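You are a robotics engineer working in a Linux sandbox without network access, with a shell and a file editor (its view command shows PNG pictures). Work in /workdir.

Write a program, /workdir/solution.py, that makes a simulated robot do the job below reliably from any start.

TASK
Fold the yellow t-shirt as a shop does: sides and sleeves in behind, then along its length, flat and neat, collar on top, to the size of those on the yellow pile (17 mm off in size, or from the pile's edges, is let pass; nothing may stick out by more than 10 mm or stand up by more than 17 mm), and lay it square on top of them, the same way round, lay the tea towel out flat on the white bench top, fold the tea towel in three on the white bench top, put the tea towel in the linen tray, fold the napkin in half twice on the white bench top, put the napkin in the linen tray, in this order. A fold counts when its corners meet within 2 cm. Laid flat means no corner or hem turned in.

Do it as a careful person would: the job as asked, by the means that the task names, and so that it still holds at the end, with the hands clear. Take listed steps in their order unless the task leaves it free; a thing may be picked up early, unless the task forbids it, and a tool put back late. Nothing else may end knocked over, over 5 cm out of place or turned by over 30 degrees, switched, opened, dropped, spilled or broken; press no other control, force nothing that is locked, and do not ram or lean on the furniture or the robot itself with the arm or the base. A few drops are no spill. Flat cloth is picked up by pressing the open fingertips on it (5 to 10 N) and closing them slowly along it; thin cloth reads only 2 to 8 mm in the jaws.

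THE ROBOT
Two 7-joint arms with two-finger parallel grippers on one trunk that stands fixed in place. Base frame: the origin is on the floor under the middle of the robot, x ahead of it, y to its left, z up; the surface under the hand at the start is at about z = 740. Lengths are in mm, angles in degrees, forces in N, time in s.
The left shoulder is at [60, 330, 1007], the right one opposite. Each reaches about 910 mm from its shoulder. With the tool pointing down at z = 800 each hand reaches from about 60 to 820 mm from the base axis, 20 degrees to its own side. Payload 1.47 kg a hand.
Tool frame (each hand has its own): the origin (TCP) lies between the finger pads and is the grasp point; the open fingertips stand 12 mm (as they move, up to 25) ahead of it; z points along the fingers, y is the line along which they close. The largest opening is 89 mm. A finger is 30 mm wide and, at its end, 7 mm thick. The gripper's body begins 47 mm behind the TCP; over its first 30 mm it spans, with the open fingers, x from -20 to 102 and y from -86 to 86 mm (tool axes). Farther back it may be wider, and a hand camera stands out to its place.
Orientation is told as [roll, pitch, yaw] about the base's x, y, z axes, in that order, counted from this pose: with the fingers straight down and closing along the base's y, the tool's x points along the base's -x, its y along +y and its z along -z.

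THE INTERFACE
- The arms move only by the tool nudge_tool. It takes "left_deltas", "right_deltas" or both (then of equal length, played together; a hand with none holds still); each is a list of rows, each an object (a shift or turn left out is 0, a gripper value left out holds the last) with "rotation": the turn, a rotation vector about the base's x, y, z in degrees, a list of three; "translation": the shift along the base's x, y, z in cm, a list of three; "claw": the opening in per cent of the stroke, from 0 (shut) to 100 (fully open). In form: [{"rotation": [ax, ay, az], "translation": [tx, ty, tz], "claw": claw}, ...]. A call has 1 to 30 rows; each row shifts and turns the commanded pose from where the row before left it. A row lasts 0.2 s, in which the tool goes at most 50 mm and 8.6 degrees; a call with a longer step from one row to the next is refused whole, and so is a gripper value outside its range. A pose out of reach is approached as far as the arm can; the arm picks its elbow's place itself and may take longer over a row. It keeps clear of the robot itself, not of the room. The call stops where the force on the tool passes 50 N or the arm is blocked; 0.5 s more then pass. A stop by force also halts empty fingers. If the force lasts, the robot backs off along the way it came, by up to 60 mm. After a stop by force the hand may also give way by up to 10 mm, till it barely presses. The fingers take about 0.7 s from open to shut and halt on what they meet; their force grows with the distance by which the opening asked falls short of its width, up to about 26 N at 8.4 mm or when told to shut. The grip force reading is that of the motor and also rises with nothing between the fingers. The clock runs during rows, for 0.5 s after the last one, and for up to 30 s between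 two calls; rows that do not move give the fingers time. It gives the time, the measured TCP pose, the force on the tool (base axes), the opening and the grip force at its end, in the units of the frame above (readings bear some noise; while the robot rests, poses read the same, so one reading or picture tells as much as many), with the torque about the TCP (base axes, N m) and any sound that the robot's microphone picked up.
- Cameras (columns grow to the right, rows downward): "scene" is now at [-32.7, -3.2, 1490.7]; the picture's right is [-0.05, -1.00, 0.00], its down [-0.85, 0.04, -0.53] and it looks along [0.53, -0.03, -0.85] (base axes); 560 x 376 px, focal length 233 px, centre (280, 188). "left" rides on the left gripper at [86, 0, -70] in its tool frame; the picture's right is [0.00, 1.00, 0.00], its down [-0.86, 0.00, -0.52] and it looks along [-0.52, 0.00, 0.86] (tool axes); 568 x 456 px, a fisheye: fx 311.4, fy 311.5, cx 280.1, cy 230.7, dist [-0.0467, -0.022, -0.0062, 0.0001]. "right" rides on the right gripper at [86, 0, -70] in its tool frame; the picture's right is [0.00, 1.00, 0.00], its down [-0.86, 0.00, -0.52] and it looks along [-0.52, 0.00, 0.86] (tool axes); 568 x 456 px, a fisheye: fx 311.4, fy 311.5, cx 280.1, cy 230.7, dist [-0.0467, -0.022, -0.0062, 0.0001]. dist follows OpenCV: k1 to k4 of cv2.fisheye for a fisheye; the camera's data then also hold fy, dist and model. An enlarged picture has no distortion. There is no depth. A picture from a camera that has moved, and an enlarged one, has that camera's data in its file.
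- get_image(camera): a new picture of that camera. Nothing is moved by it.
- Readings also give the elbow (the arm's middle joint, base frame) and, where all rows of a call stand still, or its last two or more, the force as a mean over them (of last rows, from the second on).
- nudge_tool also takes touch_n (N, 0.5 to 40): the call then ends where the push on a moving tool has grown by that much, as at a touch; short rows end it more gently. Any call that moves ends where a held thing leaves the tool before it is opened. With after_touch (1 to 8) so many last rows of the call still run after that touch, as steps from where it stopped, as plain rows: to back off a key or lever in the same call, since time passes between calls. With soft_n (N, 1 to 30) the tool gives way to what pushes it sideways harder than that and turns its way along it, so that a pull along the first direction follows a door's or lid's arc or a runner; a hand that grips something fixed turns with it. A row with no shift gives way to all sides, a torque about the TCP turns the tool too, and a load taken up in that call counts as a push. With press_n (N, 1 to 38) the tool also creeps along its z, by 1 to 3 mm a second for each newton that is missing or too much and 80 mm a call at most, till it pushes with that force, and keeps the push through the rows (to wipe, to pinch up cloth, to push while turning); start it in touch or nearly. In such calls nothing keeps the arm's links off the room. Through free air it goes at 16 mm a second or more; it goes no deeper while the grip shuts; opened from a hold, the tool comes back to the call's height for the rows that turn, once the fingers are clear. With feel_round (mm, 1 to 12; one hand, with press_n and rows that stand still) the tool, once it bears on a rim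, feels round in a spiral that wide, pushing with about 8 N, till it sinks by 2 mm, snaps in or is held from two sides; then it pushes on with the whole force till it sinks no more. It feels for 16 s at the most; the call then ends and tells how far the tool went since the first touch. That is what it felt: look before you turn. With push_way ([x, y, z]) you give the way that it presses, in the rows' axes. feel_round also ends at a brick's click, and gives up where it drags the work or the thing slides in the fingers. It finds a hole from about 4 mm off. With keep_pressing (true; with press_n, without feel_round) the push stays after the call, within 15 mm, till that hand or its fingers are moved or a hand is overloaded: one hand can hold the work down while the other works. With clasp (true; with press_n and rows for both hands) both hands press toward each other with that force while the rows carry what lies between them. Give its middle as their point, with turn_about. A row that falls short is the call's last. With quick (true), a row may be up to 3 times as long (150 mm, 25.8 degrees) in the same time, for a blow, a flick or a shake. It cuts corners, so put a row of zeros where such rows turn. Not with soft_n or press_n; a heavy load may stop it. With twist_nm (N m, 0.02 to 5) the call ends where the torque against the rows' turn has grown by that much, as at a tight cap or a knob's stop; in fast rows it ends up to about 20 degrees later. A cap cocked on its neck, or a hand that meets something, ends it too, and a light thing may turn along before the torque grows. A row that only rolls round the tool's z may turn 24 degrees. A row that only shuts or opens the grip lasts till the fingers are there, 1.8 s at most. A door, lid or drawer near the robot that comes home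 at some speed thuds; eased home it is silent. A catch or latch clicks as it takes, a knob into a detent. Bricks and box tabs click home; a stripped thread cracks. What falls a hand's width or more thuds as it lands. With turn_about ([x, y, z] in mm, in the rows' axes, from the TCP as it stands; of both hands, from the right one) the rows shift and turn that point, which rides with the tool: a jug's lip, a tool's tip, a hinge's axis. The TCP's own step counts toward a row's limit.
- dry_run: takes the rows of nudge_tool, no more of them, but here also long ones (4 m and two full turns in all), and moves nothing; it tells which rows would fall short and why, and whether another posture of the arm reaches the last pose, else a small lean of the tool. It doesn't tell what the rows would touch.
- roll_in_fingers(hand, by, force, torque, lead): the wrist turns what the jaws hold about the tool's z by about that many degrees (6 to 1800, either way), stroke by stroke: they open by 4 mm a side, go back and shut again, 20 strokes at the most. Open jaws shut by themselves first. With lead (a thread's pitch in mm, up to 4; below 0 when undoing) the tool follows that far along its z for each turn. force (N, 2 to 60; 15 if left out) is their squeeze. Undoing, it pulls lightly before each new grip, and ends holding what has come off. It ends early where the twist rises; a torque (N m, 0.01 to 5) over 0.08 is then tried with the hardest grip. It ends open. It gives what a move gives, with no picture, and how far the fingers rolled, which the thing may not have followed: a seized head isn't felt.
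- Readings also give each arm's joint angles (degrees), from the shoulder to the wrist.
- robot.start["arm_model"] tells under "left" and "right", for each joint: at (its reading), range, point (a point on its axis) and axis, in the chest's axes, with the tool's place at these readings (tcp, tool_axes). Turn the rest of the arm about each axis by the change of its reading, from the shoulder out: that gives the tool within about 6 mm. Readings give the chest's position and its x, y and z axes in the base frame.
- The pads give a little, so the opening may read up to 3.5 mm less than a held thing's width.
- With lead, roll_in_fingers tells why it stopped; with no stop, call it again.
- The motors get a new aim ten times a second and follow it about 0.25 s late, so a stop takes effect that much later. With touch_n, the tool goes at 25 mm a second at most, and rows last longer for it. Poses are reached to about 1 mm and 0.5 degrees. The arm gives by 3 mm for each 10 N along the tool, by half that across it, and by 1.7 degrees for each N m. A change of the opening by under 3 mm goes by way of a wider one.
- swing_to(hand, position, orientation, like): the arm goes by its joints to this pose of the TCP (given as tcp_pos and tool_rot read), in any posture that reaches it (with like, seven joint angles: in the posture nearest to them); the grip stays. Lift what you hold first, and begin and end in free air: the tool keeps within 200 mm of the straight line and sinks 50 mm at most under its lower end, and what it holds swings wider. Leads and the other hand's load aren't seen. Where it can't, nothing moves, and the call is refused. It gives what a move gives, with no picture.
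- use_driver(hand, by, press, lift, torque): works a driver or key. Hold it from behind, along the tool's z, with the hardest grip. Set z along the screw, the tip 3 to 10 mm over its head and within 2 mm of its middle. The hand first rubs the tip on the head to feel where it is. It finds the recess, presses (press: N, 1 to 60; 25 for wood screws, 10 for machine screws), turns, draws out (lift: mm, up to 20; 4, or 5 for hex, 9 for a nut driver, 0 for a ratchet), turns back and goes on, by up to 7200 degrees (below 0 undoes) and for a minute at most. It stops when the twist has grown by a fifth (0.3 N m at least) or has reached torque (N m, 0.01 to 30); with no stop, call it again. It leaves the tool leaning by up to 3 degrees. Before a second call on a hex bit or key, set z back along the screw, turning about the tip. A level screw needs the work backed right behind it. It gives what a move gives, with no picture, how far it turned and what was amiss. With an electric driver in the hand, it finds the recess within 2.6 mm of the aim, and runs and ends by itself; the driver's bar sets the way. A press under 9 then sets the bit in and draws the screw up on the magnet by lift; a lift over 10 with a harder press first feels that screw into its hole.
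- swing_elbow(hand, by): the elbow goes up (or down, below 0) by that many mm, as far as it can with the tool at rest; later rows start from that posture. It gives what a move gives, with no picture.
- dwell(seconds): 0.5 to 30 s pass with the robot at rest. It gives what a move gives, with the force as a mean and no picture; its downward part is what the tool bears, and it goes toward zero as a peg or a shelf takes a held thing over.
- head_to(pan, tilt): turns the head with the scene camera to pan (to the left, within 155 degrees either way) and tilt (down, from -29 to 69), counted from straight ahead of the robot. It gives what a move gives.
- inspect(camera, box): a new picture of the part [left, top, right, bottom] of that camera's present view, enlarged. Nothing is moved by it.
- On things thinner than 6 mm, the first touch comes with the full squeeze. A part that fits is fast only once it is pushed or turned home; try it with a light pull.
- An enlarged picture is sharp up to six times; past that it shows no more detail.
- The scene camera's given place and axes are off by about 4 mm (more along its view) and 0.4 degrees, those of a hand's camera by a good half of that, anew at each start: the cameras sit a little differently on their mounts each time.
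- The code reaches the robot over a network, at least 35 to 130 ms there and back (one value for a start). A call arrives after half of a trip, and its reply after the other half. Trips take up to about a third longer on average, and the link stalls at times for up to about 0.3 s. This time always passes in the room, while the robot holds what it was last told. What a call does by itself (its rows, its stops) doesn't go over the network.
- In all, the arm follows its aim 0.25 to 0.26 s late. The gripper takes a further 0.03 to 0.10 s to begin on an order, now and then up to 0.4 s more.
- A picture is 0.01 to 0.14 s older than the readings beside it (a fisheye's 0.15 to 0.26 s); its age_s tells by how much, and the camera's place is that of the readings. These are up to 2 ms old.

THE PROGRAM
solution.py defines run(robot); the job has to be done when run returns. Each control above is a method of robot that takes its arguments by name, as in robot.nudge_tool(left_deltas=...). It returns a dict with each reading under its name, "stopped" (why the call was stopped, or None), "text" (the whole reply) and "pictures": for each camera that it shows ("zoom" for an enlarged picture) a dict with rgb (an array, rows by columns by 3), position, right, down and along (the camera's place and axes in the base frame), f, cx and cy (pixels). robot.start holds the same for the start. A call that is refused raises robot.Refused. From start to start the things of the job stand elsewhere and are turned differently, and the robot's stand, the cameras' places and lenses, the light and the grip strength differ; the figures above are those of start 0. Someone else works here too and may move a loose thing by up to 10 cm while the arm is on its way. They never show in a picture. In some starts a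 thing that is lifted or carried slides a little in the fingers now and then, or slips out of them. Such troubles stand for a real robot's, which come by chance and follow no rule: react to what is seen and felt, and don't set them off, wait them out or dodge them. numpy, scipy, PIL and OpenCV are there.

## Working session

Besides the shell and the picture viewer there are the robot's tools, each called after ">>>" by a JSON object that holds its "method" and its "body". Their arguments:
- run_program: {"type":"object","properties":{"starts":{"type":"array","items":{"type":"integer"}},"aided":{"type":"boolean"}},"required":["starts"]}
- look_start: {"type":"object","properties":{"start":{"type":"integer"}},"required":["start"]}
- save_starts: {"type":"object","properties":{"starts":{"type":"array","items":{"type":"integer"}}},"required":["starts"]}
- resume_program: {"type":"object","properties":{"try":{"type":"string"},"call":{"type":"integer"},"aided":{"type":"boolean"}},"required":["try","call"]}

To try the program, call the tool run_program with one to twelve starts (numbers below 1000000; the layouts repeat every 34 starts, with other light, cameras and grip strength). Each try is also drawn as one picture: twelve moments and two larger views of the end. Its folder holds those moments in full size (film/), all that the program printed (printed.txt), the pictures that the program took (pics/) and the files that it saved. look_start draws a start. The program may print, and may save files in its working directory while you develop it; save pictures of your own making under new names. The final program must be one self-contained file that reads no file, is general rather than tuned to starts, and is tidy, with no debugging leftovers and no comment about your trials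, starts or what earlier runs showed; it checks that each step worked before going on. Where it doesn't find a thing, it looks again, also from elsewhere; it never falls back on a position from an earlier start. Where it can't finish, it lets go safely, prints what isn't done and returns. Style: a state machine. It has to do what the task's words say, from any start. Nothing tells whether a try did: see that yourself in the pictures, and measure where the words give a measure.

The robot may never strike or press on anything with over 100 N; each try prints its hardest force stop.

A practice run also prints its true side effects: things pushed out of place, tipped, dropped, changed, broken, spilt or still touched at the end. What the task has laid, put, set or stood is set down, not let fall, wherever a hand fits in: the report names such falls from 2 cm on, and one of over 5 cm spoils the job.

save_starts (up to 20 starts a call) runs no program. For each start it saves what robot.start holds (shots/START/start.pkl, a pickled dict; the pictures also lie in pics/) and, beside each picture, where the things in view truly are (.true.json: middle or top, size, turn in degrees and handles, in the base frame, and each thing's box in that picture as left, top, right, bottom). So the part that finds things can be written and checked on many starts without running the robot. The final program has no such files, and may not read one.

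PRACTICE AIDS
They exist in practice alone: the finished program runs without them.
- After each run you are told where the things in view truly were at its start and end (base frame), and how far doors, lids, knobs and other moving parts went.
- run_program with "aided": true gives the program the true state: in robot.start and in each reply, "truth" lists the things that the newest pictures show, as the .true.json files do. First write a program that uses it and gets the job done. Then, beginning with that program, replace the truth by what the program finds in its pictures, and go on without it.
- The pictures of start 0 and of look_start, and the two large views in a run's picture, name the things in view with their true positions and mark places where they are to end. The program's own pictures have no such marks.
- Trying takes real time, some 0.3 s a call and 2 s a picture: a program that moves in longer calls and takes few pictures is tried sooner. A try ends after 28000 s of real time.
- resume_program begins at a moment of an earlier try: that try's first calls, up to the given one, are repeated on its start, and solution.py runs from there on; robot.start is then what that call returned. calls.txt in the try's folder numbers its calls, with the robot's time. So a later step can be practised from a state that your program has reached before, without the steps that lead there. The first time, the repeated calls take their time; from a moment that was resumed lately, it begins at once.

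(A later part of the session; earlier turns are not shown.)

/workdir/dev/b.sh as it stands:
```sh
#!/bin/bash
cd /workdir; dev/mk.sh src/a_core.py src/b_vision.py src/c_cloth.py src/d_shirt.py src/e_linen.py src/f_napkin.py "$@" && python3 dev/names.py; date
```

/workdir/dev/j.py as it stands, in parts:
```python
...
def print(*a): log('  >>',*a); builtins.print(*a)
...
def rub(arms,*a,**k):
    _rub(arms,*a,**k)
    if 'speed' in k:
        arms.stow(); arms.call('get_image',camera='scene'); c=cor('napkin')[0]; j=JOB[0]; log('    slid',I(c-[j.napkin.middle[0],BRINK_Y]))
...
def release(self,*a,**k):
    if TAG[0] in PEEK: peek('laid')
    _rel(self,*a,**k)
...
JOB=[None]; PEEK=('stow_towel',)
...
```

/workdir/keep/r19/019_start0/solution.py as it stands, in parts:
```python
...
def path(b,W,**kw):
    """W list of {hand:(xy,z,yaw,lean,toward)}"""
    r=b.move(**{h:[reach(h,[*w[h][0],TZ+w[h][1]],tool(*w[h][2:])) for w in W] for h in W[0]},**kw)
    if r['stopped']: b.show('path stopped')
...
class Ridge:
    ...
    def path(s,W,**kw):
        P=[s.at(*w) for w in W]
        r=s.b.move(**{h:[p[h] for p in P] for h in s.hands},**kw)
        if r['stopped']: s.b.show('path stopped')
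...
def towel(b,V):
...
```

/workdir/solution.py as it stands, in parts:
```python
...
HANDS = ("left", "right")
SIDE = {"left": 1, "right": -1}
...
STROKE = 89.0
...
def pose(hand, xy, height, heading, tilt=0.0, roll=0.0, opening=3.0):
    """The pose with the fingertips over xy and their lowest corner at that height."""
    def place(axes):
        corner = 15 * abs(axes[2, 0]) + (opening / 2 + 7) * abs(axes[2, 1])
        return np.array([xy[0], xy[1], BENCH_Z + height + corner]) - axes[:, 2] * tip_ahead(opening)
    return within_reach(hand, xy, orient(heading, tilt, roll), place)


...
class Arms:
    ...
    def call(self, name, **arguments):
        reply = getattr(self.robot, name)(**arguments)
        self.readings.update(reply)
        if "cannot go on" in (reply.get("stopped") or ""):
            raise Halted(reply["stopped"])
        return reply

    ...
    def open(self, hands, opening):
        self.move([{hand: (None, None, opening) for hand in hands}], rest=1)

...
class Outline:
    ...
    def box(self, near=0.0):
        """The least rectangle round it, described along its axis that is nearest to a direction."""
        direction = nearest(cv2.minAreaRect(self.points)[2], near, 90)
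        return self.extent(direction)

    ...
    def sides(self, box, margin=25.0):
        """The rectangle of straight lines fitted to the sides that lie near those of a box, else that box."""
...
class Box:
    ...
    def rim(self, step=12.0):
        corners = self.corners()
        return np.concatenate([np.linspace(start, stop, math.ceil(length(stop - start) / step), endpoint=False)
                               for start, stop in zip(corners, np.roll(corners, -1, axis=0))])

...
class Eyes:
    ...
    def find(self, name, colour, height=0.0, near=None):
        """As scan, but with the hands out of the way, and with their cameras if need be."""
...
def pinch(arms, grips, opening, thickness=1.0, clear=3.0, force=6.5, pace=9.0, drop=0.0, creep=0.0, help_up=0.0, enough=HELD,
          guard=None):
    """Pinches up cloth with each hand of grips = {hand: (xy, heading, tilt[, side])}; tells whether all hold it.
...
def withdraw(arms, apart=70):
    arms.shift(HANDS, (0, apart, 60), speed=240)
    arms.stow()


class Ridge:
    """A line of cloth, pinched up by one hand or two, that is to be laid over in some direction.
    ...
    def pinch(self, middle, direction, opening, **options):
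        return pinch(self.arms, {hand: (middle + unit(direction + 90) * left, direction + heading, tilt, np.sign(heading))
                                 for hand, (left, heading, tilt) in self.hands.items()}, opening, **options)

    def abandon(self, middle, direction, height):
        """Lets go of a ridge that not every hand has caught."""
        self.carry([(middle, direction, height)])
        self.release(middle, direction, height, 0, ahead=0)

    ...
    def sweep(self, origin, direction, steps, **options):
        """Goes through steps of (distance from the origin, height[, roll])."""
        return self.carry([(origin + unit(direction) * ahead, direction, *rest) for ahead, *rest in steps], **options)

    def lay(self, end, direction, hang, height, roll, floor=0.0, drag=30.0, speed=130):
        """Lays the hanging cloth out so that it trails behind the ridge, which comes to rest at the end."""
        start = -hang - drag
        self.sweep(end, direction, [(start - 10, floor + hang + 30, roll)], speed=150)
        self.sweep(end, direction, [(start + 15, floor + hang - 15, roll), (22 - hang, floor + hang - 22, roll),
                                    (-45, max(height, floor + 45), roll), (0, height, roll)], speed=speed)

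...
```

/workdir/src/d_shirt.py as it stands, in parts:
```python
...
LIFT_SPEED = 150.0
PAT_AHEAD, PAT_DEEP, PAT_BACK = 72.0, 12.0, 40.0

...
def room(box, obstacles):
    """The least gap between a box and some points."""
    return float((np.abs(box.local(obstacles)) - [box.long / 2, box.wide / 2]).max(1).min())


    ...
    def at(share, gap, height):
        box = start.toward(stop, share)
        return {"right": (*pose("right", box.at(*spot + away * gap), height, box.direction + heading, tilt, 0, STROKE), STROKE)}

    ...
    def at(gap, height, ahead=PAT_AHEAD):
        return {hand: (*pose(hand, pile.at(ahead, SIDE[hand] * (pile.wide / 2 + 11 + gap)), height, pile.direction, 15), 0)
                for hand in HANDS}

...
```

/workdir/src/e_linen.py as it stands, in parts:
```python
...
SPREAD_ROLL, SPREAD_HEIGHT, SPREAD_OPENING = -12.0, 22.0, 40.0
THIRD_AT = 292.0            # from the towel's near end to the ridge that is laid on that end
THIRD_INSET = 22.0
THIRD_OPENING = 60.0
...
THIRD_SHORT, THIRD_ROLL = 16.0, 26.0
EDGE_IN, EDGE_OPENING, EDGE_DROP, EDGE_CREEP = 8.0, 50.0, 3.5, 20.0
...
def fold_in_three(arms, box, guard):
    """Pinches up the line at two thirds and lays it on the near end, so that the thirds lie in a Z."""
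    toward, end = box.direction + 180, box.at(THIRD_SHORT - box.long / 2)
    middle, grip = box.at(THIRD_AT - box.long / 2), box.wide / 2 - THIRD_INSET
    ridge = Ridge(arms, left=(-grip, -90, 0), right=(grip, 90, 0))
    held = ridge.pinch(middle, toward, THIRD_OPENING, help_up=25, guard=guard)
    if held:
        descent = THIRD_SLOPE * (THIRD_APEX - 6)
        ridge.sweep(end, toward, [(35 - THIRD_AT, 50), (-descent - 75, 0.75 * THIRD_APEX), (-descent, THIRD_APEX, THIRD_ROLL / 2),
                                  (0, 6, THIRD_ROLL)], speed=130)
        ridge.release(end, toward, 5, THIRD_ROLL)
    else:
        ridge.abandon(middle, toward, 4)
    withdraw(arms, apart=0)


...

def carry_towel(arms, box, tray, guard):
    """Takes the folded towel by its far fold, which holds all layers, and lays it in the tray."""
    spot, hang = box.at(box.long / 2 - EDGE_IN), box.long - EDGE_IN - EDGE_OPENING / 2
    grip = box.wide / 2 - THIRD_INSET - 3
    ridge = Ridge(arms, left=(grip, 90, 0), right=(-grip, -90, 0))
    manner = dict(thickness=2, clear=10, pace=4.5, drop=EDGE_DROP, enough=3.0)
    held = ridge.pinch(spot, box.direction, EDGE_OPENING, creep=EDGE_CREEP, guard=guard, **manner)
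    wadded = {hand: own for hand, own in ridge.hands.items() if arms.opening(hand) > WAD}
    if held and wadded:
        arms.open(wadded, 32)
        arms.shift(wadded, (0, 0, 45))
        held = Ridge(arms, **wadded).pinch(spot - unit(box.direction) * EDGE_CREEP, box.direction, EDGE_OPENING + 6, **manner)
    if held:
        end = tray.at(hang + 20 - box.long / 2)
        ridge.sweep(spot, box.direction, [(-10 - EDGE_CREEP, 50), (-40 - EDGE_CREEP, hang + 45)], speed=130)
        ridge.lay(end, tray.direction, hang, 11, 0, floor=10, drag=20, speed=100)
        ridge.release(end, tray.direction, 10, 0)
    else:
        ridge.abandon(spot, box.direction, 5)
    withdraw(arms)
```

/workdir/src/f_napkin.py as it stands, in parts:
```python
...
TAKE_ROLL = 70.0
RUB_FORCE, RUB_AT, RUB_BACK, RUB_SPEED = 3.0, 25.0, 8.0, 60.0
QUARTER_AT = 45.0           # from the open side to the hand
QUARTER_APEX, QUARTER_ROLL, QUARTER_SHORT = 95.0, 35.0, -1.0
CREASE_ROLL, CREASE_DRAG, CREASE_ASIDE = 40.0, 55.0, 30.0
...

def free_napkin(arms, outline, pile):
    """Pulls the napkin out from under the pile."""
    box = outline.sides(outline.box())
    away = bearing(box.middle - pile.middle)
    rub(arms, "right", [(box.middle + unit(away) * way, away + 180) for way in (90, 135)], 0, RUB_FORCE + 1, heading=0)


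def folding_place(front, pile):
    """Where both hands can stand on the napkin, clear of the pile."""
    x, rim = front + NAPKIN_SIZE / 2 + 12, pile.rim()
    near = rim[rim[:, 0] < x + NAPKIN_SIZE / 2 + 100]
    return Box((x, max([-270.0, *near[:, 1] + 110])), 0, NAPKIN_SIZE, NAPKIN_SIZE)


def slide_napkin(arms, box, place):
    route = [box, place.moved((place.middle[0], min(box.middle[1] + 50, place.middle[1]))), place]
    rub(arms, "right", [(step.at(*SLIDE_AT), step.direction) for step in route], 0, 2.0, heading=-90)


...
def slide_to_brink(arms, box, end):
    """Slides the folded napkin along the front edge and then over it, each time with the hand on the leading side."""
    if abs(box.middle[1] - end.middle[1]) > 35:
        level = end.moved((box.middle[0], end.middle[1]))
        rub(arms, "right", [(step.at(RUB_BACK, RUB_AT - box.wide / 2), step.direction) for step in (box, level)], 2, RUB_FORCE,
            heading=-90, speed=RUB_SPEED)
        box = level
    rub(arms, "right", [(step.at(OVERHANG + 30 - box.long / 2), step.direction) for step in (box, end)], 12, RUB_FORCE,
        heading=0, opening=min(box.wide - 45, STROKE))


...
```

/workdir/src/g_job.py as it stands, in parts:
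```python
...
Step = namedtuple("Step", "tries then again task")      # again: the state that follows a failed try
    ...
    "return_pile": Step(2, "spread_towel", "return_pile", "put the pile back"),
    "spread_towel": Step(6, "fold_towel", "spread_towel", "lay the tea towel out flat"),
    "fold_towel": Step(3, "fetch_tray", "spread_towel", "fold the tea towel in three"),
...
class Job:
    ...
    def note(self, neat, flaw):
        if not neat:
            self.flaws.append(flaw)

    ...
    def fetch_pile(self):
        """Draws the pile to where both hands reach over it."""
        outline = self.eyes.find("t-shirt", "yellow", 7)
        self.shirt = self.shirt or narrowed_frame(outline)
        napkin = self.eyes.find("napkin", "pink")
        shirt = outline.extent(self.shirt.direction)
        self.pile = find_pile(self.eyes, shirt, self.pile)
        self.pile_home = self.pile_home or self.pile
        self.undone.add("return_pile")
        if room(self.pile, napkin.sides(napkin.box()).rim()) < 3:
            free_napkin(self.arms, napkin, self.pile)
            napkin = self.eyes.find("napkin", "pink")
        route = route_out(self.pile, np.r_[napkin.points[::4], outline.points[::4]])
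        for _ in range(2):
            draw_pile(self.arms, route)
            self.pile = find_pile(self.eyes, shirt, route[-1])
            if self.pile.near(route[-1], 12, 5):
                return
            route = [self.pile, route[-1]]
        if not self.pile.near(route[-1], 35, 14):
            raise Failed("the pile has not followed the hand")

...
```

View /workdir/view/a.png

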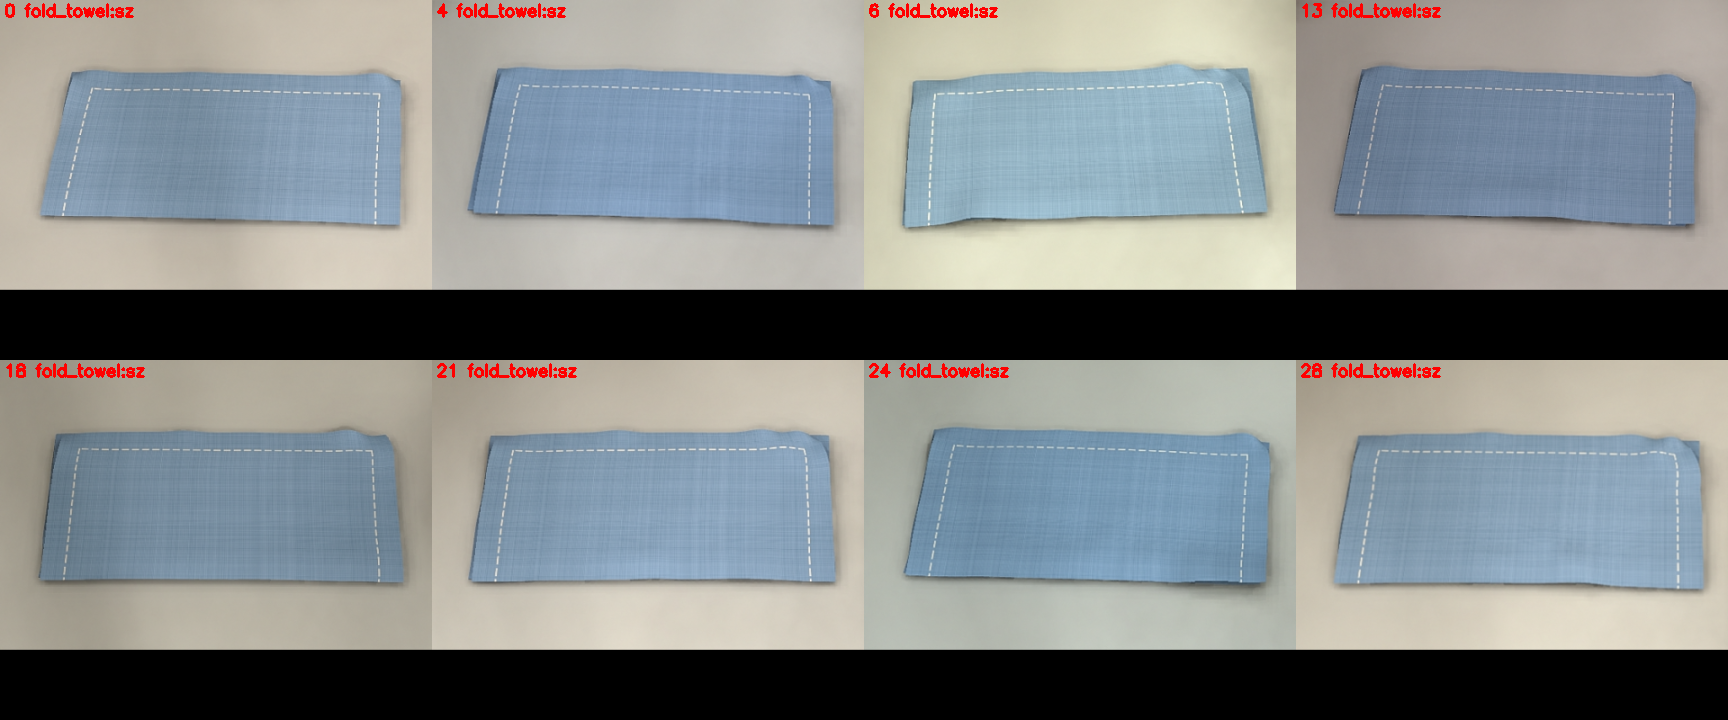

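```bash
cd /workdir; cp -r src keep/src_r41; python3 - <<'E'
import re
def sub(f,a,b):
    s=open(f).read(); assert a in s,(f,a); open(f,'w').write(s.replace(a,b))
e='src/e_linen.py'; f='src/f_napkin.py'; g='src/g_job.py'; d='src/d_shirt.py'
sub(e,"THIRD_AT = 292.0 ","THIRD_SKEW = 0.9\nTHIRD_AT = 298.0 ")
sub(e,"held = ridge.pinch(middle, toward, THIRD_OPENING","held = ridge.pinch(middle, toward + THIRD_SKEW, THIRD_OPENING")
s=open(e).read(); i=s.index("def carry_towel")
s=s[:i]+'''def carry_towel(arms, box, tray, guard):
    """Takes the folded towel by its near side, where the fold lies on the hem, and lays it in the tray."""
    spot, toward = box.at(EDGE_IN - box.long / 2), box.direction + 180
    grip, hang = box.wide / 2 - THIRD_INSET - 3, box.long - EDGE_IN - EDGE_OPENING / 2
    ridge = Ridge(arms, left=(-grip, -90, 0), right=(grip, 90, 0))
    if ridge.pinch(spot, toward, EDGE_OPENING, thickness=2, clear=12, pace=4.5, drop=EDGE_DROP, creep=EDGE_CREEP, enough=2.0, guard=guard):
        end = tray.at(box.long / 2 - hang - 20)
        ridge.sweep(spot, toward, [(-10 - EDGE_CREEP, 50)], speed=130)
        look(arms)
        ridge.sweep(spot, toward, [(-40 - EDGE_CREEP, hang + 45)], speed=130)
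        ridge.lay(end, tray.direction + 180, hang, 11, 0, floor=10, drag=20, speed=100)
        ridge.release(end, tray.direction + 180, 10, 0)
    else:
        ridge.abandon(spot, toward, 5)
    withdraw(arms)


'''
open(e,'w').write(s)
s=open(f).read(); i=s.index("def free_napkin"); j=s.index("def folding_place"); open(f,'w').write(s[:i]+s[j:])
sub(g,'''        if room(self.pile, napkin.sides(napkin.box()).rim()) < 3:
            free_napkin(self.arms, napkin, self.pile)
            napkin = self.eyes.find("napkin", "pink")
''','')
sub(g,'"spread_towel": Step(6,','"spread_towel": Step(3,')
sub(f,"3.0, 25.0, 8.0, 60.0","3.0, 25.0, 8.0, 28.0")
sub(f,"95.0, 35.0, -1.0","95.0, 35.0, 7.0")
sub(f,"0, 2.0, heading=-90)","0, 2.0, heading=-90, speed=RUB_SPEED)")
sub(f,"opening=min(box.wide - 45, STROKE))","opening=min(box.wide - 45, STROKE), speed=RUB_SPEED)")
sub(d,"72.0, 12.0, 40.0","72.0, 9.0, 40.0")
sub('dev/j.py',"    if 'speed' in k:","    if 'speed' in k and TAG[0]=='quarter_napkin':")
E
cat >> dev/j.py <<'E'
def look(arms):
    s=TAG[0]; TAG[0]='lift'
    for h in HANDS: arms.call('get_image',camera=h)
    TAG[0]=s; note('box',(JOB[0].towel.middle.tolist(),JOB[0].towel.direction,JOB[0].towel.long,JOB[0].towel.wide))
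E
cat > dev/var.py <<'E'
MODE='linen'; STOP_AFTER='stow_towel'; PEEK=()
S=[dict(EDGE_IN=8.0),dict(EDGE_IN=3.0),dict(EDGE_IN=3.0,EDGE_DROP=4.5,THIRD_SHORT=21.0)]
VARIANTS={L:S[i%3] for i,L in enumerate([0,2,3,5,8,10,11,12,15,17,26,29])}
E
dev/b.sh src/g_job.py dev/hook.py dev/j.py dev/var.py; grep -h "fold_t \|fetch_tray" view/r41.txt | cut -c1-70 | head -8
python3 - <<'E'
import sys; sys.path.insert(0,'/workdir')
src=open('/workdir/solution.py').read().split('# ---- dev hooks')[0]; exec(src)
for lane in (20,60,110):
  for x in (780,810):
    for h,l in (('left',120),('right',-120)):
        p,a=pose(h,np.array([x,lane+l]),160,90*SIDE[h]); print(lane,x,h,'lean',round(math.degrees(math.acos(-a[2,2]))),end=' | ')
  print()
E
```

```text
built
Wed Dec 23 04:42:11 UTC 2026
  fold_t [385/1820] (438,103) -2.5deg 144x299 [[-69,-144],[-69,147],[5
  fetch_tray [410/1853] (670,72) -0.1deg 210x349 p(l3.8 r3.8)
  fold_t [356/1889] (465,64) -3.0deg 148x299 [[-59,-150],[-71,139],[52
  fetch_tray [379/1915] (700,57) -0.3deg 208x346 p(l6.5 r5.2)
  fold_t [350/1833] (451,52) 0.9deg 149x295 [[-63,-145],[-62,146],[67,
  fetch_tray [374/1867] (676,61) 0.5deg 210x350
  fold_t [349/1787] (456,56) -1.7deg 145x296 [[-58,-150],[-66,143],[59
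  fetch_tray [373/1818] (678,60) -0.1deg 206x344 p(l5.9 r5.7)
20 780 left lean 14 | 20 780 right lean 16 | 20 810 left lean 20 | 20 810 right lean 22 | 
60 780 left lean 12 | 60 780 right lean 18 | 60 810 left lean 18 | 60 810 right lean 24 | 
110 780 left lean 10 | 110 780 right lean 22 | 110 810 left lean 16 | 110 810 right lean 30 | 
```

>>> {"method": "run_program", "body": {"starts": [0,2,3,5,8,10,11,12,15,17,26,29], "aided": true}}

```text
start 0: the program ran to its end; ended at 269 s after 131 calls; force stops 0; side effects: ew tray was pushed out of place; picture: runs/042_start0/film.png
truly, at the start (base frame, mm): yellow t-shirt middle [456.0, 120.0, 742.0], its own corners (two of the hem, then the upper outer ends) [[225.0, 287.0, 742.0], [225.0, -46.0, 742.0], [571.0, -132.0, 743.0], [571.0, 372.0, 743.0]], the middle of its top edge [659.0, 120.0, 742.0], 100% lying open; tea towel middle [357.0, 483.0, 758.0], its own corners [[300.0, 550.0, 741.0], [388.0, 618.0, 752.0], [407.0, 367.0, 741.0], [280.0, 355.0, 741.0]], 28% lying open; white bench top top [565.0, 120.0, 740.0], turned 90.0 degrees; tray top [602.0, 702.0, 745.0], turned -95.0 degrees; napkin middle [387.0, -344.0, 740.0], its own corners [[219.0, -254.0, 740.0], [298.0, -513.0, 740.0], [555.0, -432.0, 740.0], [478.0, -177.0, 740.0]], 100% lying open; linen tray middle [602.0, 702.0, 755.0], turned -95.0 degrees; folded yellow t-shirt middle [632.0, -317.0, 771.0], turned -88.0 degrees; folded yellow t-shirt middle [637.0, -310.0, 750.0], turned -91.0 degrees
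truly, at the end (base frame, mm): yellow t-shirt middle [841.0, -633.0, 771.0], its own corners (two of the hem, then the upper outer ends) [[769.0, -580.0, 742.0], [748.0, -647.0, 742.0], [844.0, -652.0, 741.0], [834.0, -580.0, 741.0]], the middle of its top edge [857.0, -564.0, 780.0], 20% lying open; tea towel middle [623.0, 92.0, 752.0], its own corners [[539.0, -60.0, 743.0], [540.0, 226.0, 741.0], [668.0, 252.0, 760.0], [729.0, -29.0, 746.0]], 38% lying open; white bench top top [565.0, 120.0, 740.0], turned 90.0 degrees; tray top [663.0, 89.0, 745.0], turned -90.0 degrees; napkin middle [387.0, -344.0, 740.0], its own corners [[219.0, -254.0, 740.0], [298.0, -513.0, 740.0], [555.0, -432.0, 740.0], [478.0, -177.0, 740.0]], 100% lying open; folded yellow t-shirt middle [632.0, -317.0, 771.0], turned -88.0 degrees; folded yellow t-shirt middle [637.0, -310.0, 750.0], turned -91.0 degrees
Not done: draw the napkin near; fold the napkin in half; fold the napkin in half again; put the napkin in the tray; put the tray back.
Not neat: the tea towel hangs over the tray's rim.
Not neat: the tea towel's folds have shifted.

start 2: the program ran to its end; ended at 249 s after 130 calls; force stops 0; side effects: ew tray was pushed out of place; picture: runs/042_start2/film.png
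truly, at the start (base frame, mm): yellow t-shirt middle [456.0, 70.0, 742.0], its own corners (two of the hem, then the upper outer ends) [[224.0, 237.0, 742.0], [225.0, -96.0, 742.0], [571.0, -182.0, 743.0], [571.0, 323.0, 743.0]], the middle of its top edge [659.0, 70.0, 742.0], 100% lying open; tea towel middle [357.0, 433.0, 758.0], its own corners [[300.0, 500.0, 741.0], [387.0, 568.0, 752.0], [407.0, 317.0, 741.0], [280.0, 305.0, 741.0]], 28% lying open; white bench top top [565.0, 70.0, 740.0], turned 90.0 degrees; tray top [704.0, 574.0, 745.0], turned -97.0 degrees; napkin middle [363.0, -372.0, 740.0], its own corners [[196.0, -280.0, 740.0], [271.0, -539.0, 740.0], [530.0, -464.0, 740.0], [455.0, -205.0, 740.0]], 100% lying open; linen tray middle [704.0, 574.0, 755.0], turned -97.0 degrees; folded yellow t-shirt middle [754.0, -271.0, 771.0], turned -101.0 degrees; folded yellow t-shirt middle [761.0, -266.0, 750.0], turned -104.0 degrees
truly, at the end (base frame, mm): yellow t-shirt middle [847.0, -625.0, 771.0], its own corners (two of the hem, then the upper outer ends) [[768.0, -570.0, 742.0], [773.0, -624.0, 741.0], [827.0, -611.0, 741.0], [861.0, -564.0, 741.0]], the middle of its top edge [949.0, -622.0, 748.0], 19% lying open; tea towel middle [628.0, 49.0, 751.0], its own corners [[545.0, -107.0, 747.0], [538.0, 182.0, 741.0], [693.0, 206.0, 746.0], [712.0, -68.0, 746.0]], 39% lying open; white bench top top [565.0, 70.0, 740.0], turned 90.0 degrees; tray top [671.0, 52.0, 745.0], turned -89.0 degrees; napkin middle [363.0, -372.0, 740.0], its own corners [[196.0, -280.0, 740.0], [271.0, -539.0, 740.0], [530.0, -464.0, 740.0], [455.0, -205.0, 740.0]], 100% lying open; folded yellow t-shirt middle [754.0, -271.0, 771.0], turned -101.0 degrees
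Not done: draw the napkin near; fold the napkin in half; fold the napkin in half again; put the napkin in the tray; put the tray back.
Not neat: the tea towel hangs over the tray's rim.

start 3: the program ran to its end; ended at 248 s after 130 calls; force stops 0; side effects: ew tray was pushed out of place; picture: runs/042_start3/film.png
truly, at the start (base frame, mm): yellow t-shirt middle [456.0, 20.0, 742.0], its own corners (two of the hem, then the upper outer ends) [[224.0, 187.0, 742.0], [225.0, -146.0, 742.0], [571.0, -232.0, 743.0], [571.0, 273.0, 743.0]], the middle of its top edge [659.0, 20.0, 742.0], 100% lying open; tea towel middle [357.0, 383.0, 758.0], its own corners [[300.0, 450.0, 741.0], [387.0, 518.0, 752.0], [407.0, 267.0, 741.0], [280.0, 255.0, 741.0]], 28% lying open; white bench top top [565.0, 20.0, 740.0], turned 90.0 degrees; tray top [746.0, 478.0, 745.0], turned 84.0 degrees; napkin middle [367.0, -411.0, 740.0], its own corners [[239.0, -269.0, 740.0], [226.0, -539.0, 740.0], [495.0, -552.0, 740.0], [509.0, -283.0, 740.0]], 100% lying open; folded yellow t-shirt middle [645.0, -354.0, 771.0], turned -90.0 degrees; folded yellow t-shirt middle [651.0, -348.0, 750.0], turned -93.0 degrees
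truly, at the end (base frame, mm): yellow t-shirt middle [828.0, -635.0, 764.0], its own corners (two of the hem, then the upper outer ends) [[786.0, -581.0, 742.0], [784.0, -625.0, 741.0], [819.0, -657.0, 741.0], [814.0, -518.0, 741.0]], the middle of its top edge [886.0, -711.0, 742.0], 22% lying open; tea towel middle [631.0, 68.0, 750.0], its own corners [[540.0, -77.0, 743.0], [545.0, 211.0, 743.0], [702.0, 223.0, 746.0], [728.0, -60.0, 746.0]], 41% lying open; white bench top top [565.0, 20.0, 740.0], turned 90.0 degrees; tray top [665.0, 65.0, 745.0], turned 90.0 degrees; napkin middle [367.0, -411.0, 740.0], its own corners [[239.0, -269.0, 740.0], [226.0, -539.0, 740.0], [495.0, -552.0, 740.0], [509.0, -283.0, 740.0]], 100% lying open; folded yellow t-shirt middle [645.0, -354.0, 771.0], turned -90.0 degrees; folded yellow t-shirt middle [651.0, -348.0, 750.0], turned -93.0 degrees
Not done: draw the napkin near; fold the napkin in half; fold the napkin in half again; put the napkin in the tray; put the tray back.
Not neat: the tea towel hangs over the tray's rim.
Not neat: the tea towel's folds have shifted.

start 5: the program ran to its end; ended at 253 s after 130 calls; force stops 0; side effects: ew tray was pushed out of place; picture: runs/042_start5/film.png
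truly, at the start (base frame, mm): yellow t-shirt middle [456.0, 20.0, 742.0], its own corners (two of the hem, then the upper outer ends) [[224.0, 187.0, 742.0], [225.0, -146.0, 742.0], [571.0, -232.0, 743.0], [571.0, 273.0, 743.0]], the middle of its top edge [659.0, 20.0, 742.0], 100% lying open; tea towel middle [357.0, 383.0, 758.0], its own corners [[300.0, 450.0, 741.0], [387.0, 518.0, 752.0], [407.0, 267.0, 741.0], [280.0, 255.0, 741.0]], 28% lying open; white bench top top [565.0, 20.0, 740.0], turned 90.0 degrees; tray top [640.0, 499.0, 745.0], turned 96.0 degrees; napkin middle [375.0, -413.0, 740.0], its own corners [[243.0, -275.0, 740.0], [238.0, -545.0, 740.0], [508.0, -550.0, 740.0], [513.0, -280.0, 740.0]], 100% lying open; linen tray middle [640.0, 499.0, 755.0], turned 96.0 degrees; folded yellow t-shirt middle [794.0, -233.0, 771.0], turned -95.0 degrees
truly, at the end (base frame, mm): yellow t-shirt middle [843.0, -633.0, 769.0], its own corners (two of the hem, then the upper outer ends) [[767.0, -591.0, 741.0], [760.0, -657.0, 742.0], [812.0, -625.0, 741.0], [818.0, -544.0, 741.0]], the middle of its top edge [899.0, -710.0, 742.0], 21% lying open; tea towel middle [631.0, 67.0, 750.0], its own corners [[545.0, -83.0, 741.0], [544.0, 209.0, 743.0], [702.0, 222.0, 746.0], [730.0, -56.0, 746.0]], 41% lying open; white bench top top [565.0, 20.0, 740.0], turned 90.0 degrees; tray top [664.0, 64.0, 745.0], turned 90.0 degrees; napkin middle [375.0, -413.0, 740.0], its own corners [[243.0, -275.0, 740.0], [238.0, -545.0, 740.0], [508.0, -550.0, 740.0], [513.0, -280.0, 740.0]], 100% lying open
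Not done: draw the napkin near; fold the napkin in half; fold the napkin in half again; put the napkin in the tray; put the tray back.
Not neat: the tea towel hangs over the tray's rim.
Not neat: the tea towel's folds have shifted.

start 8: the program ran to its end; ended at 251 s after 130 calls; force stops 0; side effects: ew tray was pushed out of place; picture: runs/042_start8/film.png
truly, at the start (base frame, mm): yellow t-shirt middle [456.0, 20.0, 742.0], its own corners (two of the hem, then the upper outer ends) [[225.0, 187.0, 742.0], [225.0, -146.0, 742.0], [571.0, -232.0, 743.0], [571.0, 272.0, 743.0]], the middle of its top edge [659.0, 20.0, 742.0], 100% lying open; tea towel middle [357.0, 383.0, 758.0], its own corners [[300.0, 450.0, 741.0], [388.0, 518.0, 752.0], [407.0, 267.0, 741.0], [280.0, 255.0, 741.0]], 28% lying open; white bench top top [565.0, 20.0, 740.0], turned 90.0 degrees; tray top [697.0, 553.0, 745.0], turned 104.0 degrees; napkin middle [368.0, -408.0, 740.0], its own corners [[250.0, -258.0, 740.0], [218.0, -526.0, 740.0], [486.0, -558.0, 740.0], [518.0, -290.0, 740.0]], 100% lying open; folded yellow t-shirt middle [650.0, -355.0, 771.0], turned -87.0 degrees; folded yellow t-shirt middle [656.0, -348.0, 750.0], turned -89.0 degrees
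truly, at the end (base frame, mm): yellow t-shirt middle [835.0, -634.0, 770.0], its own corners (two of the hem, then the upper outer ends) [[766.0, -578.0, 742.0], [753.0, -645.0, 741.0], [837.0, -667.0, 741.0], [818.0, -552.0, 741.0]], the middle of its top edge [868.0, -585.0, 770.0], 20% lying open; tea towel middle [615.0, 69.0, 751.0], its own corners [[532.0, -75.0, 742.0], [522.0, 214.0, 747.0], [680.0, 223.0, 751.0], [718.0, -57.0, 746.0]], 42% lying open; white bench top top [565.0, 20.0, 740.0], turned 90.0 degrees; tray top [652.0, 68.0, 745.0], turned 92.0 degrees; napkin middle [368.0, -408.0, 740.0], its own corners [[250.0, -258.0, 740.0], [218.0, -526.0, 740.0], [486.0, -558.0, 740.0], [518.0, -290.0, 740.0]], 100% lying open; folded yellow t-shirt middle [650.0, -355.0, 771.0], turned -87.0 degrees; folded yellow t-shirt middle [656.0, -348.0, 750.0], turned -89.0 degrees
Not done: draw the napkin near; fold the napkin in half; fold the napkin in half again; put the napkin in the tray; put the tray back.
Not neat: the tea towel hangs over the tray's rim.
Not neat: the tea towel's folds have shifted.

start 10: the program ran to its end; ended at 534 s after 278 calls; force stops 0; side effects: none; picture: runs/042_start10/film.png
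truly, at the start (base frame, mm): yellow t-shirt middle [456.0, 70.0, 742.0], its own corners (two of the hem, then the upper outer ends) [[224.0, 237.0, 742.0], [225.0, -96.0, 742.0], [571.0, -182.0, 743.0], [571.0, 323.0, 743.0]], the middle of its top edge [659.0, 70.0, 742.0], 100% lying open; tea towel middle [357.0, 433.0, 758.0], its own corners [[300.0, 500.0, 741.0], [387.0, 568.0, 752.0], [407.0, 317.0, 741.0], [280.0, 305.0, 741.0]], 28% lying open; white bench top top [565.0, 70.0, 740.0], turned 90.0 degrees; tray top [679.0, 525.0, 745.0], turned -21.0 degrees; napkin middle [334.0, -362.0, 740.0], its own corners [[187.0, -241.0, 740.0], [213.0, -509.0, 740.0], [482.0, -483.0, 740.0], [455.0, -214.0, 740.0]], 100% lying open; linen tray middle [679.0, 525.0, 755.0], turned -21.0 degrees
truly, at the end (base frame, mm): yellow t-shirt middle [842.0, -616.0, 772.0], its own corners (two of the hem, then the upper outer ends) [[783.0, -565.0, 742.0], [788.0, -604.0, 741.0], [824.0, -619.0, 741.0], [866.0, -539.0, 741.0]], the middle of its top edge [941.0, -646.0, 742.0], 17% lying open; tea towel middle [454.0, 56.0, 743.0], its own corners [[402.0, -96.0, 746.0], [428.0, 195.0, 741.0], [533.0, 189.0, 745.0], [462.0, -90.0, 745.0]], 39% lying open; white bench top top [565.0, 70.0, 740.0], turned 90.0 degrees; tray top [680.0, 525.0, 745.0], turned -21.0 degrees; napkin middle [711.0, 507.0, 748.0], its own corners [[675.0, 577.0, 749.0], [676.0, 579.0, 746.0], [668.0, 582.0, 746.0], [674.0, 586.0, 745.0]], 22% lying open; linen tray middle [680.0, 525.0, 755.0], turned -21.0 degrees; folded yellow t-shirt middle [709.0, -313.0, 771.0], turned -80.0 degrees; folded yellow t-shirt middle [713.0, -306.0, 750.0], turned -82.0 degrees
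Trying to put the tea towel in the tray: the tea towel is not in the tray.
Trying to put the tea towel in the tray: the tea towel is not in the tray.
Not done: put the tea towel in the tray.

start 11: the program ran to its end; ended at 245 s after 131 calls; force stops 0; side effects: ew tray was pushed out of place; picture: runs/042_start11/film.png
truly, at the start (base frame, mm): yellow t-shirt middle [456.0, -30.0, 742.0], its own corners (two of the hem, then the upper outer ends) [[225.0, 137.0, 742.0], [225.0, -196.0, 742.0], [571.0, -282.0, 743.0], [571.0, 222.0, 743.0]], the middle of its top edge [659.0, -30.0, 742.0], 100% lying open; tea towel middle [357.0, 333.0, 758.0], its own corners [[300.0, 400.0, 741.0], [388.0, 468.0, 752.0], [407.0, 217.0, 741.0], [280.0, 205.0, 741.0]], 28% lying open; white bench top top [565.0, -30.0, 740.0], turned 90.0 degrees; tray top [565.0, 643.0, 745.0], turned -8.0 degrees; napkin middle [386.0, -473.0, 740.0], its own corners [[256.0, -333.0, 740.0], [246.0, -603.0, 740.0], [516.0, -613.0, 740.0], [526.0, -343.0, 740.0]], 100% lying open
truly, at the end (base frame, mm): yellow t-shirt middle [843.0, -629.0, 772.0], its own corners (two of the hem, then the upper outer ends) [[779.0, -558.0, 742.0], [775.0, -613.0, 741.0], [805.0, -650.0, 741.0], [816.0, -523.0, 741.0]], the middle of its top edge [903.0, -715.0, 745.0], 19% lying open; tea towel middle [663.0, 48.0, 752.0], its own corners [[606.0, -82.0, 746.0], [614.0, 34.0, 746.0], [696.0, 210.0, 748.0], [714.0, -65.0, 761.0]], 32% lying open; white bench top top [565.0, -30.0, 740.0], turned 90.0 degrees; tray top [664.0, 60.0, 745.0], turned -89.0 degrees; napkin middle [386.0, -473.0, 740.0], its own corners [[256.0, -333.0, 740.0], [246.0, -603.0, 740.0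], [516.0, -613.0, 740.0], [526.0, -343.0, 740.0]], 100% lying open; folded yellow t-shirt middle [692.0, -431.0, 771.0], turned -92.0 degrees; folded yellow t-shirt middle [698.0, -425.0, 750.0], turned -95.0 degrees
Not done: draw the napkin near; fold the napkin in half; fold the napkin in half again; put the napkin in the tray; put the tray back.

start 12: the program ran to its end; ended at 260 s after 133 calls; force stops 0; side effects: ew tray was pushed out of place; picture: runs/042_start12/film.png
truly, at the start (base frame, mm): yellow t-shirt middle [456.0, 70.0, 742.0], its own corners (two of the hem, then the upper outer ends) [[224.0, 237.0, 742.0], [225.0, -96.0, 742.0], [571.0, -182.0, 743.0], [571.0, 323.0, 743.0]], the middle of its top edge [659.0, 70.0, 742.0], 100% lying open; tea towel middle [357.0, 433.0, 758.0], its own corners [[300.0, 500.0, 741.0], [387.0, 568.0, 752.0], [407.0, 317.0, 741.0], [280.0, 305.0, 741.0]], 28% lying open; white bench top top [565.0, 70.0, 740.0], turned 90.0 degrees; tray top [727.0, 635.0, 745.0], turned -5.0 degrees; napkin middle [365.0, -383.0, 740.0], its own corners [[220.0, -259.0, 740.0], [241.0, -528.0, 740.0], [510.0, -507.0, 740.0], [489.0, -238.0, 740.0]], 100% lying open; folded yellow t-shirt middle [730.0, -322.0, 771.0], turned -56.0 degrees; linen tray middle [727.0, 635.0, 755.0], turned -5.0 degrees; folded yellow t-shirt middle [731.0, -314.0, 750.0], turned -59.0 degrees
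truly, at the end (base frame, mm): yellow t-shirt middle [828.0, -630.0, 769.0], its own corners (two of the hem, then the upper outer ends) [[772.0, -581.0, 742.0], [762.0, -624.0, 741.0], [822.0, -660.0, 741.0], [824.0, -572.0, 741.0]], the middle of its top edge [847.0, -563.0, 783.0], 19% lying open; tea towel middle [626.0, 68.0, 750.0], its own corners [[544.0, -79.0, 742.0], [541.0, 208.0, 745.0], [681.0, 225.0, 746.0], [723.0, -54.0, 746.0]], 39% lying open; white bench top top [565.0, 70.0, 740.0], turned 90.0 degrees; tray top [662.0, 68.0, 745.0], turned -90.0 degrees; napkin middle [365.0, -383.0, 740.0], its own corners [[220.0, -259.0, 740.0], [241.0, -528.0, 740.0], [510.0, -507.0, 740.0], [489.0, -238.0, 740.0]], 100% lying open; folded yellow t-shirt middle [730.0, -322.0, 771.0], turned -56.0 degrees; folded yellow t-shirt middle [731.0, -314.0, 750.0], turned -59.0 degrees
Not done: draw the napkin near; fold the napkin in half; fold the napkin in half again; put the napkin in the tray; put the tray back.
Not neat: the tea towel hangs over the tray's rim.

start 15: the program ran to its end; ended at 248 s after 131 calls; force stops 0; side effects: ew tray was pushed out of place; picture: runs/042_start15/film.png
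truly, at the start (base frame, mm): yellow t-shirt middle [456.0, 20.0, 742.0], its own corners (two of the hem, then the upper outer ends) [[225.0, 187.0, 742.0], [225.0, -146.0, 742.0], [571.0, -232.0, 743.0], [571.0, 272.0, 743.0]], the middle of its top edge [659.0, 20.0, 742.0], 100% lying open; tea towel middle [357.0, 383.0, 758.0], its own corners [[300.0, 450.0, 741.0], [388.0, 518.0, 752.0], [407.0, 267.0, 741.0], [280.0, 255.0, 741.0]], 28% lying open; white bench top top [565.0, 20.0, 740.0], turned 90.0 degrees; tray top [649.0, 594.0, 745.0], turned -178.0 degrees; napkin middle [399.0, -421.0, 740.0], its own corners [[250.0, -301.0, 740.0], [279.0, -570.0, 740.0], [548.0, -541.0, 740.0], [519.0, -272.0, 740.0]], 100% lying open; linen tray middle [649.0, 594.0, 755.0], turned -178.0 degrees
truly, at the end (base frame, mm): yellow t-shirt middle [840.0, -616.0, 776.0], its own corners (two of the hem, then the upper outer ends) [[768.0, -579.0, 742.0], [761.0, -625.0, 741.0], [812.0, -640.0, 741.0], [836.0, -569.0, 741.0]], the middle of its top edge [935.0, -590.0, 750.0], 16% lying open; tea towel middle [615.0, 63.0, 751.0], its own corners [[528.0, -85.0, 743.0], [531.0, 202.0, 742.0], [668.0, 220.0, 754.0], [711.0, -56.0, 746.0]], 39% lying open; white bench top top [565.0, 20.0, 740.0], turned 90.0 degrees; tray top [651.0, 56.0, 745.0], turned 90.0 degrees; napkin middle [399.0, -421.0, 740.0], its own corners [[250.0, -301.0, 740.0], [279.0, -570.0, 740.0], [548.0, -541.0, 740.0], [519.0, -272.0, 740.0]], 100% lying open; folded yellow t-shirt middle [772.0, -306.0, 771.0], turned -62.0 degrees
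Not done: draw the napkin near; fold the napkin in half; fold the napkin in half again; put the napkin in the tray; put the tray back.
Not neat: the tea towel hangs over the tray's rim.

start 17: the program ran to its end; ended at 247 s after 131 calls; force stops 0; side effects: ew tray was pushed out of place; picture: runs/042_start17/film.png
truly, at the start (base frame, mm): yellow t-shirt middle [456.0, 20.0, 742.0], its own corners (two of the hem, then the upper outer ends) [[225.0, 187.0, 742.0], [225.0, -146.0, 742.0], [571.0, -232.0, 743.0], [571.0, 272.0, 743.0]], the middle of its top edge [659.0, 20.0, 742.0], 100% lying open; tea towel middle [357.0, 383.0, 758.0], its own corners [[300.0, 450.0, 741.0], [388.0, 518.0, 752.0], [407.0, 267.0, 741.0], [280.0, 255.0, 741.0]], 28% lying open; white bench top top [565.0, 20.0, 740.0], turned 90.0 degrees; tray top [673.0, 612.0, 745.0], turned -136.0 degrees; napkin middle [384.0, -412.0, 740.0], its own corners [[242.0, -284.0, 740.0], [256.0, -554.0, 740.0], [526.0, -540.0, 740.0], [512.0, -270.0, 740.0]], 100% lying open; linen tray middle [673.0, 612.0, 755.0], turned -136.0 degrees
truly, at the end (base frame, mm): yellow t-shirt middle [838.0, -625.0, 775.0], its own corners (two of the hem, then the upper outer ends) [[754.0, -573.0, 741.0], [765.0, -619.0, 741.0], [809.0, -658.0, 741.0], [825.0, -557.0, 741.0]], the middle of its top edge [899.0, -571.0, 774.0], 16% lying open; tea towel middle [630.0, 66.0, 750.0], its own corners [[536.0, -83.0, 745.0], [541.0, 204.0, 741.0], [710.0, 221.0, 749.0], [733.0, -64.0, 746.0]], 43% lying open; white bench top top [565.0, 20.0, 740.0], turned 90.0 degrees; tray top [663.0, 62.0, 745.0], turned -89.0 degrees; napkin middle [384.0, -412.0, 740.0], its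 own corners [[242.0, -284.0, 740.0], [256.0, -554.0, 740.0], [526.0, -540.0, 740.0], [512.0, -270.0, 740.0]], 100% lying open; folded yellow t-shirt middle [755.0, -325.0, 771.0], turned -59.0 degrees; folded yellow t-shirt middle [756.0, -316.0, 750.0], turned -61.0 degrees
Not done: draw the napkin near; fold the napkin in half; fold the napkin in half again; put the napkin in the tray; put the tray back.
Not neat: the tea towel hangs over the tray's rim.
Not neat: the tea towel's folds have shifted.

start 26: the program ran to its end; ended at 251 s after 131 calls; force stops 0; side effects: ew tray was pushed out of place; picture: runs/042_start26/film.png
truly, at the start (base frame, mm): yellow t-shirt middle [506.0, 20.0, 742.0], its own corners (two of the hem, then the upper outer ends) [[274.0, 187.0, 742.0], [275.0, -146.0, 742.0], [621.0, -232.0, 743.0], [621.0, 273.0, 743.0]], the middle of its top edge [709.0, 20.0, 742.0], 100% lying open; tea towel middle [407.0, 383.0, 758.0], its own corners [[350.0, 450.0, 741.0], [437.0, 518.0, 752.0], [457.0, 267.0, 741.0], [330.0, 255.0, 741.0]], 28% lying open; white bench top top [615.0, 20.0, 740.0], turned 90.0 degrees; tray top [775.0, 597.0, 745.0], turned -149.0 degrees; napkin middle [414.0, -415.0, 740.0], its own corners [[288.0, -271.0, 740.0], [271.0, -541.0, 740.0], [540.0, -558.0, 740.0], [558.0, -289.0, 740.0]], 100% lying open
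truly, at the end (base frame, mm): yellow t-shirt middle [825.0, -625.0, 771.0], its own corners (two of the hem, then the upper outer ends) [[772.0, -591.0, 742.0], [759.0, -635.0, 741.0], [824.0, -659.0, 741.0], [814.0, -567.0, 741.0]], the middle of its top edge [836.0, -571.0, 777.0], 18% lying open; tea towel middle [622.0, 64.0, 749.0], its own corners [[529.0, -83.0, 747.0], [530.0, 206.0, 741.0], [716.0, 209.0, 746.0], [716.0, -76.0, 746.0]], 44% lying open; white bench top top [615.0, 20.0, 740.0], turned 90.0 degrees; tray top [654.0, 64.0, 745.0], turned -90.0 degrees; napkin middle [414.0, -415.0, 740.0], its own corners [[288.0, -271.0, 740.0], [271.0, -541.0, 740.0], [540.0, -558.0, 740.0], [558.0, -289.0, 740.0]], 100% lying open; folded yellow t-shirt middle [696.0, -411.0, 771.0], turned -75.0 degrees; folded yellow t-shirt middle [700.0, -404.0, 750.0], turned -78.0 degrees
Not done: draw the napkin near; fold the napkin in half; fold the napkin in half again; put the napkin in the tray; put the tray back.
Not neat: the tea towel hangs over the tray's rim.
Not neat: the tea towel's folds have shifted.

start 29: the program ran to its end; ended at 252 s after 132 calls; force stops 1, the hardest at 54 N; side effects: ew tray was pushed out of place; picture: runs/042_start29/film.png
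truly, at the start (base frame, mm): yellow t-shirt middle [456.0, 70.0, 742.0], its own corners (two of the hem, then the upper outer ends) [[225.0, 237.0, 742.0], [225.0, -96.0, 742.0], [571.0, -182.0, 743.0], [571.0, 322.0, 743.0]], the middle of its top edge [659.0, 70.0, 742.0], 100% lying open; tea towel middle [357.0, 433.0, 758.0], its own corners [[300.0, 500.0, 741.0], [388.0, 568.0, 752.0], [407.0, 317.0, 741.0], [280.0, 305.0, 741.0]], 28% lying open; white bench top top [565.0, 70.0, 740.0], turned 90.0 degrees; tray top [774.0, 616.0, 745.0], turned -75.0 degrees; napkin middle [385.0, -369.0, 740.0], its own corners [[231.0, -256.0, 740.0], [272.0, -523.0, 740.0], [539.0, -482.0, 740.0], [498.0, -215.0, 740.0]], 100% lying open; folded yellow t-shirt middle [653.0, -318.0, 771.0], turned -84.0 degrees; folded yellow t-shirt middle [658.0, -311.0, 750.0], turned -87.0 degrees; linen tray middle [774.0, 616.0, 755.0], turned -75.0 degrees
truly, at the end (base frame, mm): yellow t-shirt middle [838.0, -625.0, 770.0], its own corners (two of the hem, then the upper outer ends) [[760.0, -571.0, 742.0], [758.0, -629.0, 741.0], [808.0, -663.0, 741.0], [824.0, -568.0, 741.0]], the middle of its top edge [862.0, -567.0, 774.0], 18% lying open; tea towel middle [626.0, 58.0, 749.0], its own corners [[535.0, -85.0, 741.0], [542.0, 200.0, 741.0], [722.0, 203.0, 746.0], [720.0, -88.0, 746.0]], 43% lying open; white bench top top [565.0, 70.0, 740.0], turned 90.0 degrees; tray top [662.0, 60.0, 745.0], turned -90.0 degrees; napkin middle [385.0, -369.0, 740.0], its own corners [[231.0, -256.0, 740.0], [272.0, -523.0, 740.0], [539.0, -482.0, 740.0], [498.0, -215.0, 740.0]], 100% lying open; folded yellow t-shirt middle [653.0, -318.0, 771.0], turned -84.0 degrees; folded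 yellow t-shirt middle [658.0, -311.0, 750.0], turned -87.0 degrees
Not done: draw the napkin near; fold the napkin in half; fold the napkin in half again; put the napkin in the tray; put the tray back.
Not neat: the tea towel hangs over the tray's rim.
Not neat: the tea towel's folds have shifted.
```

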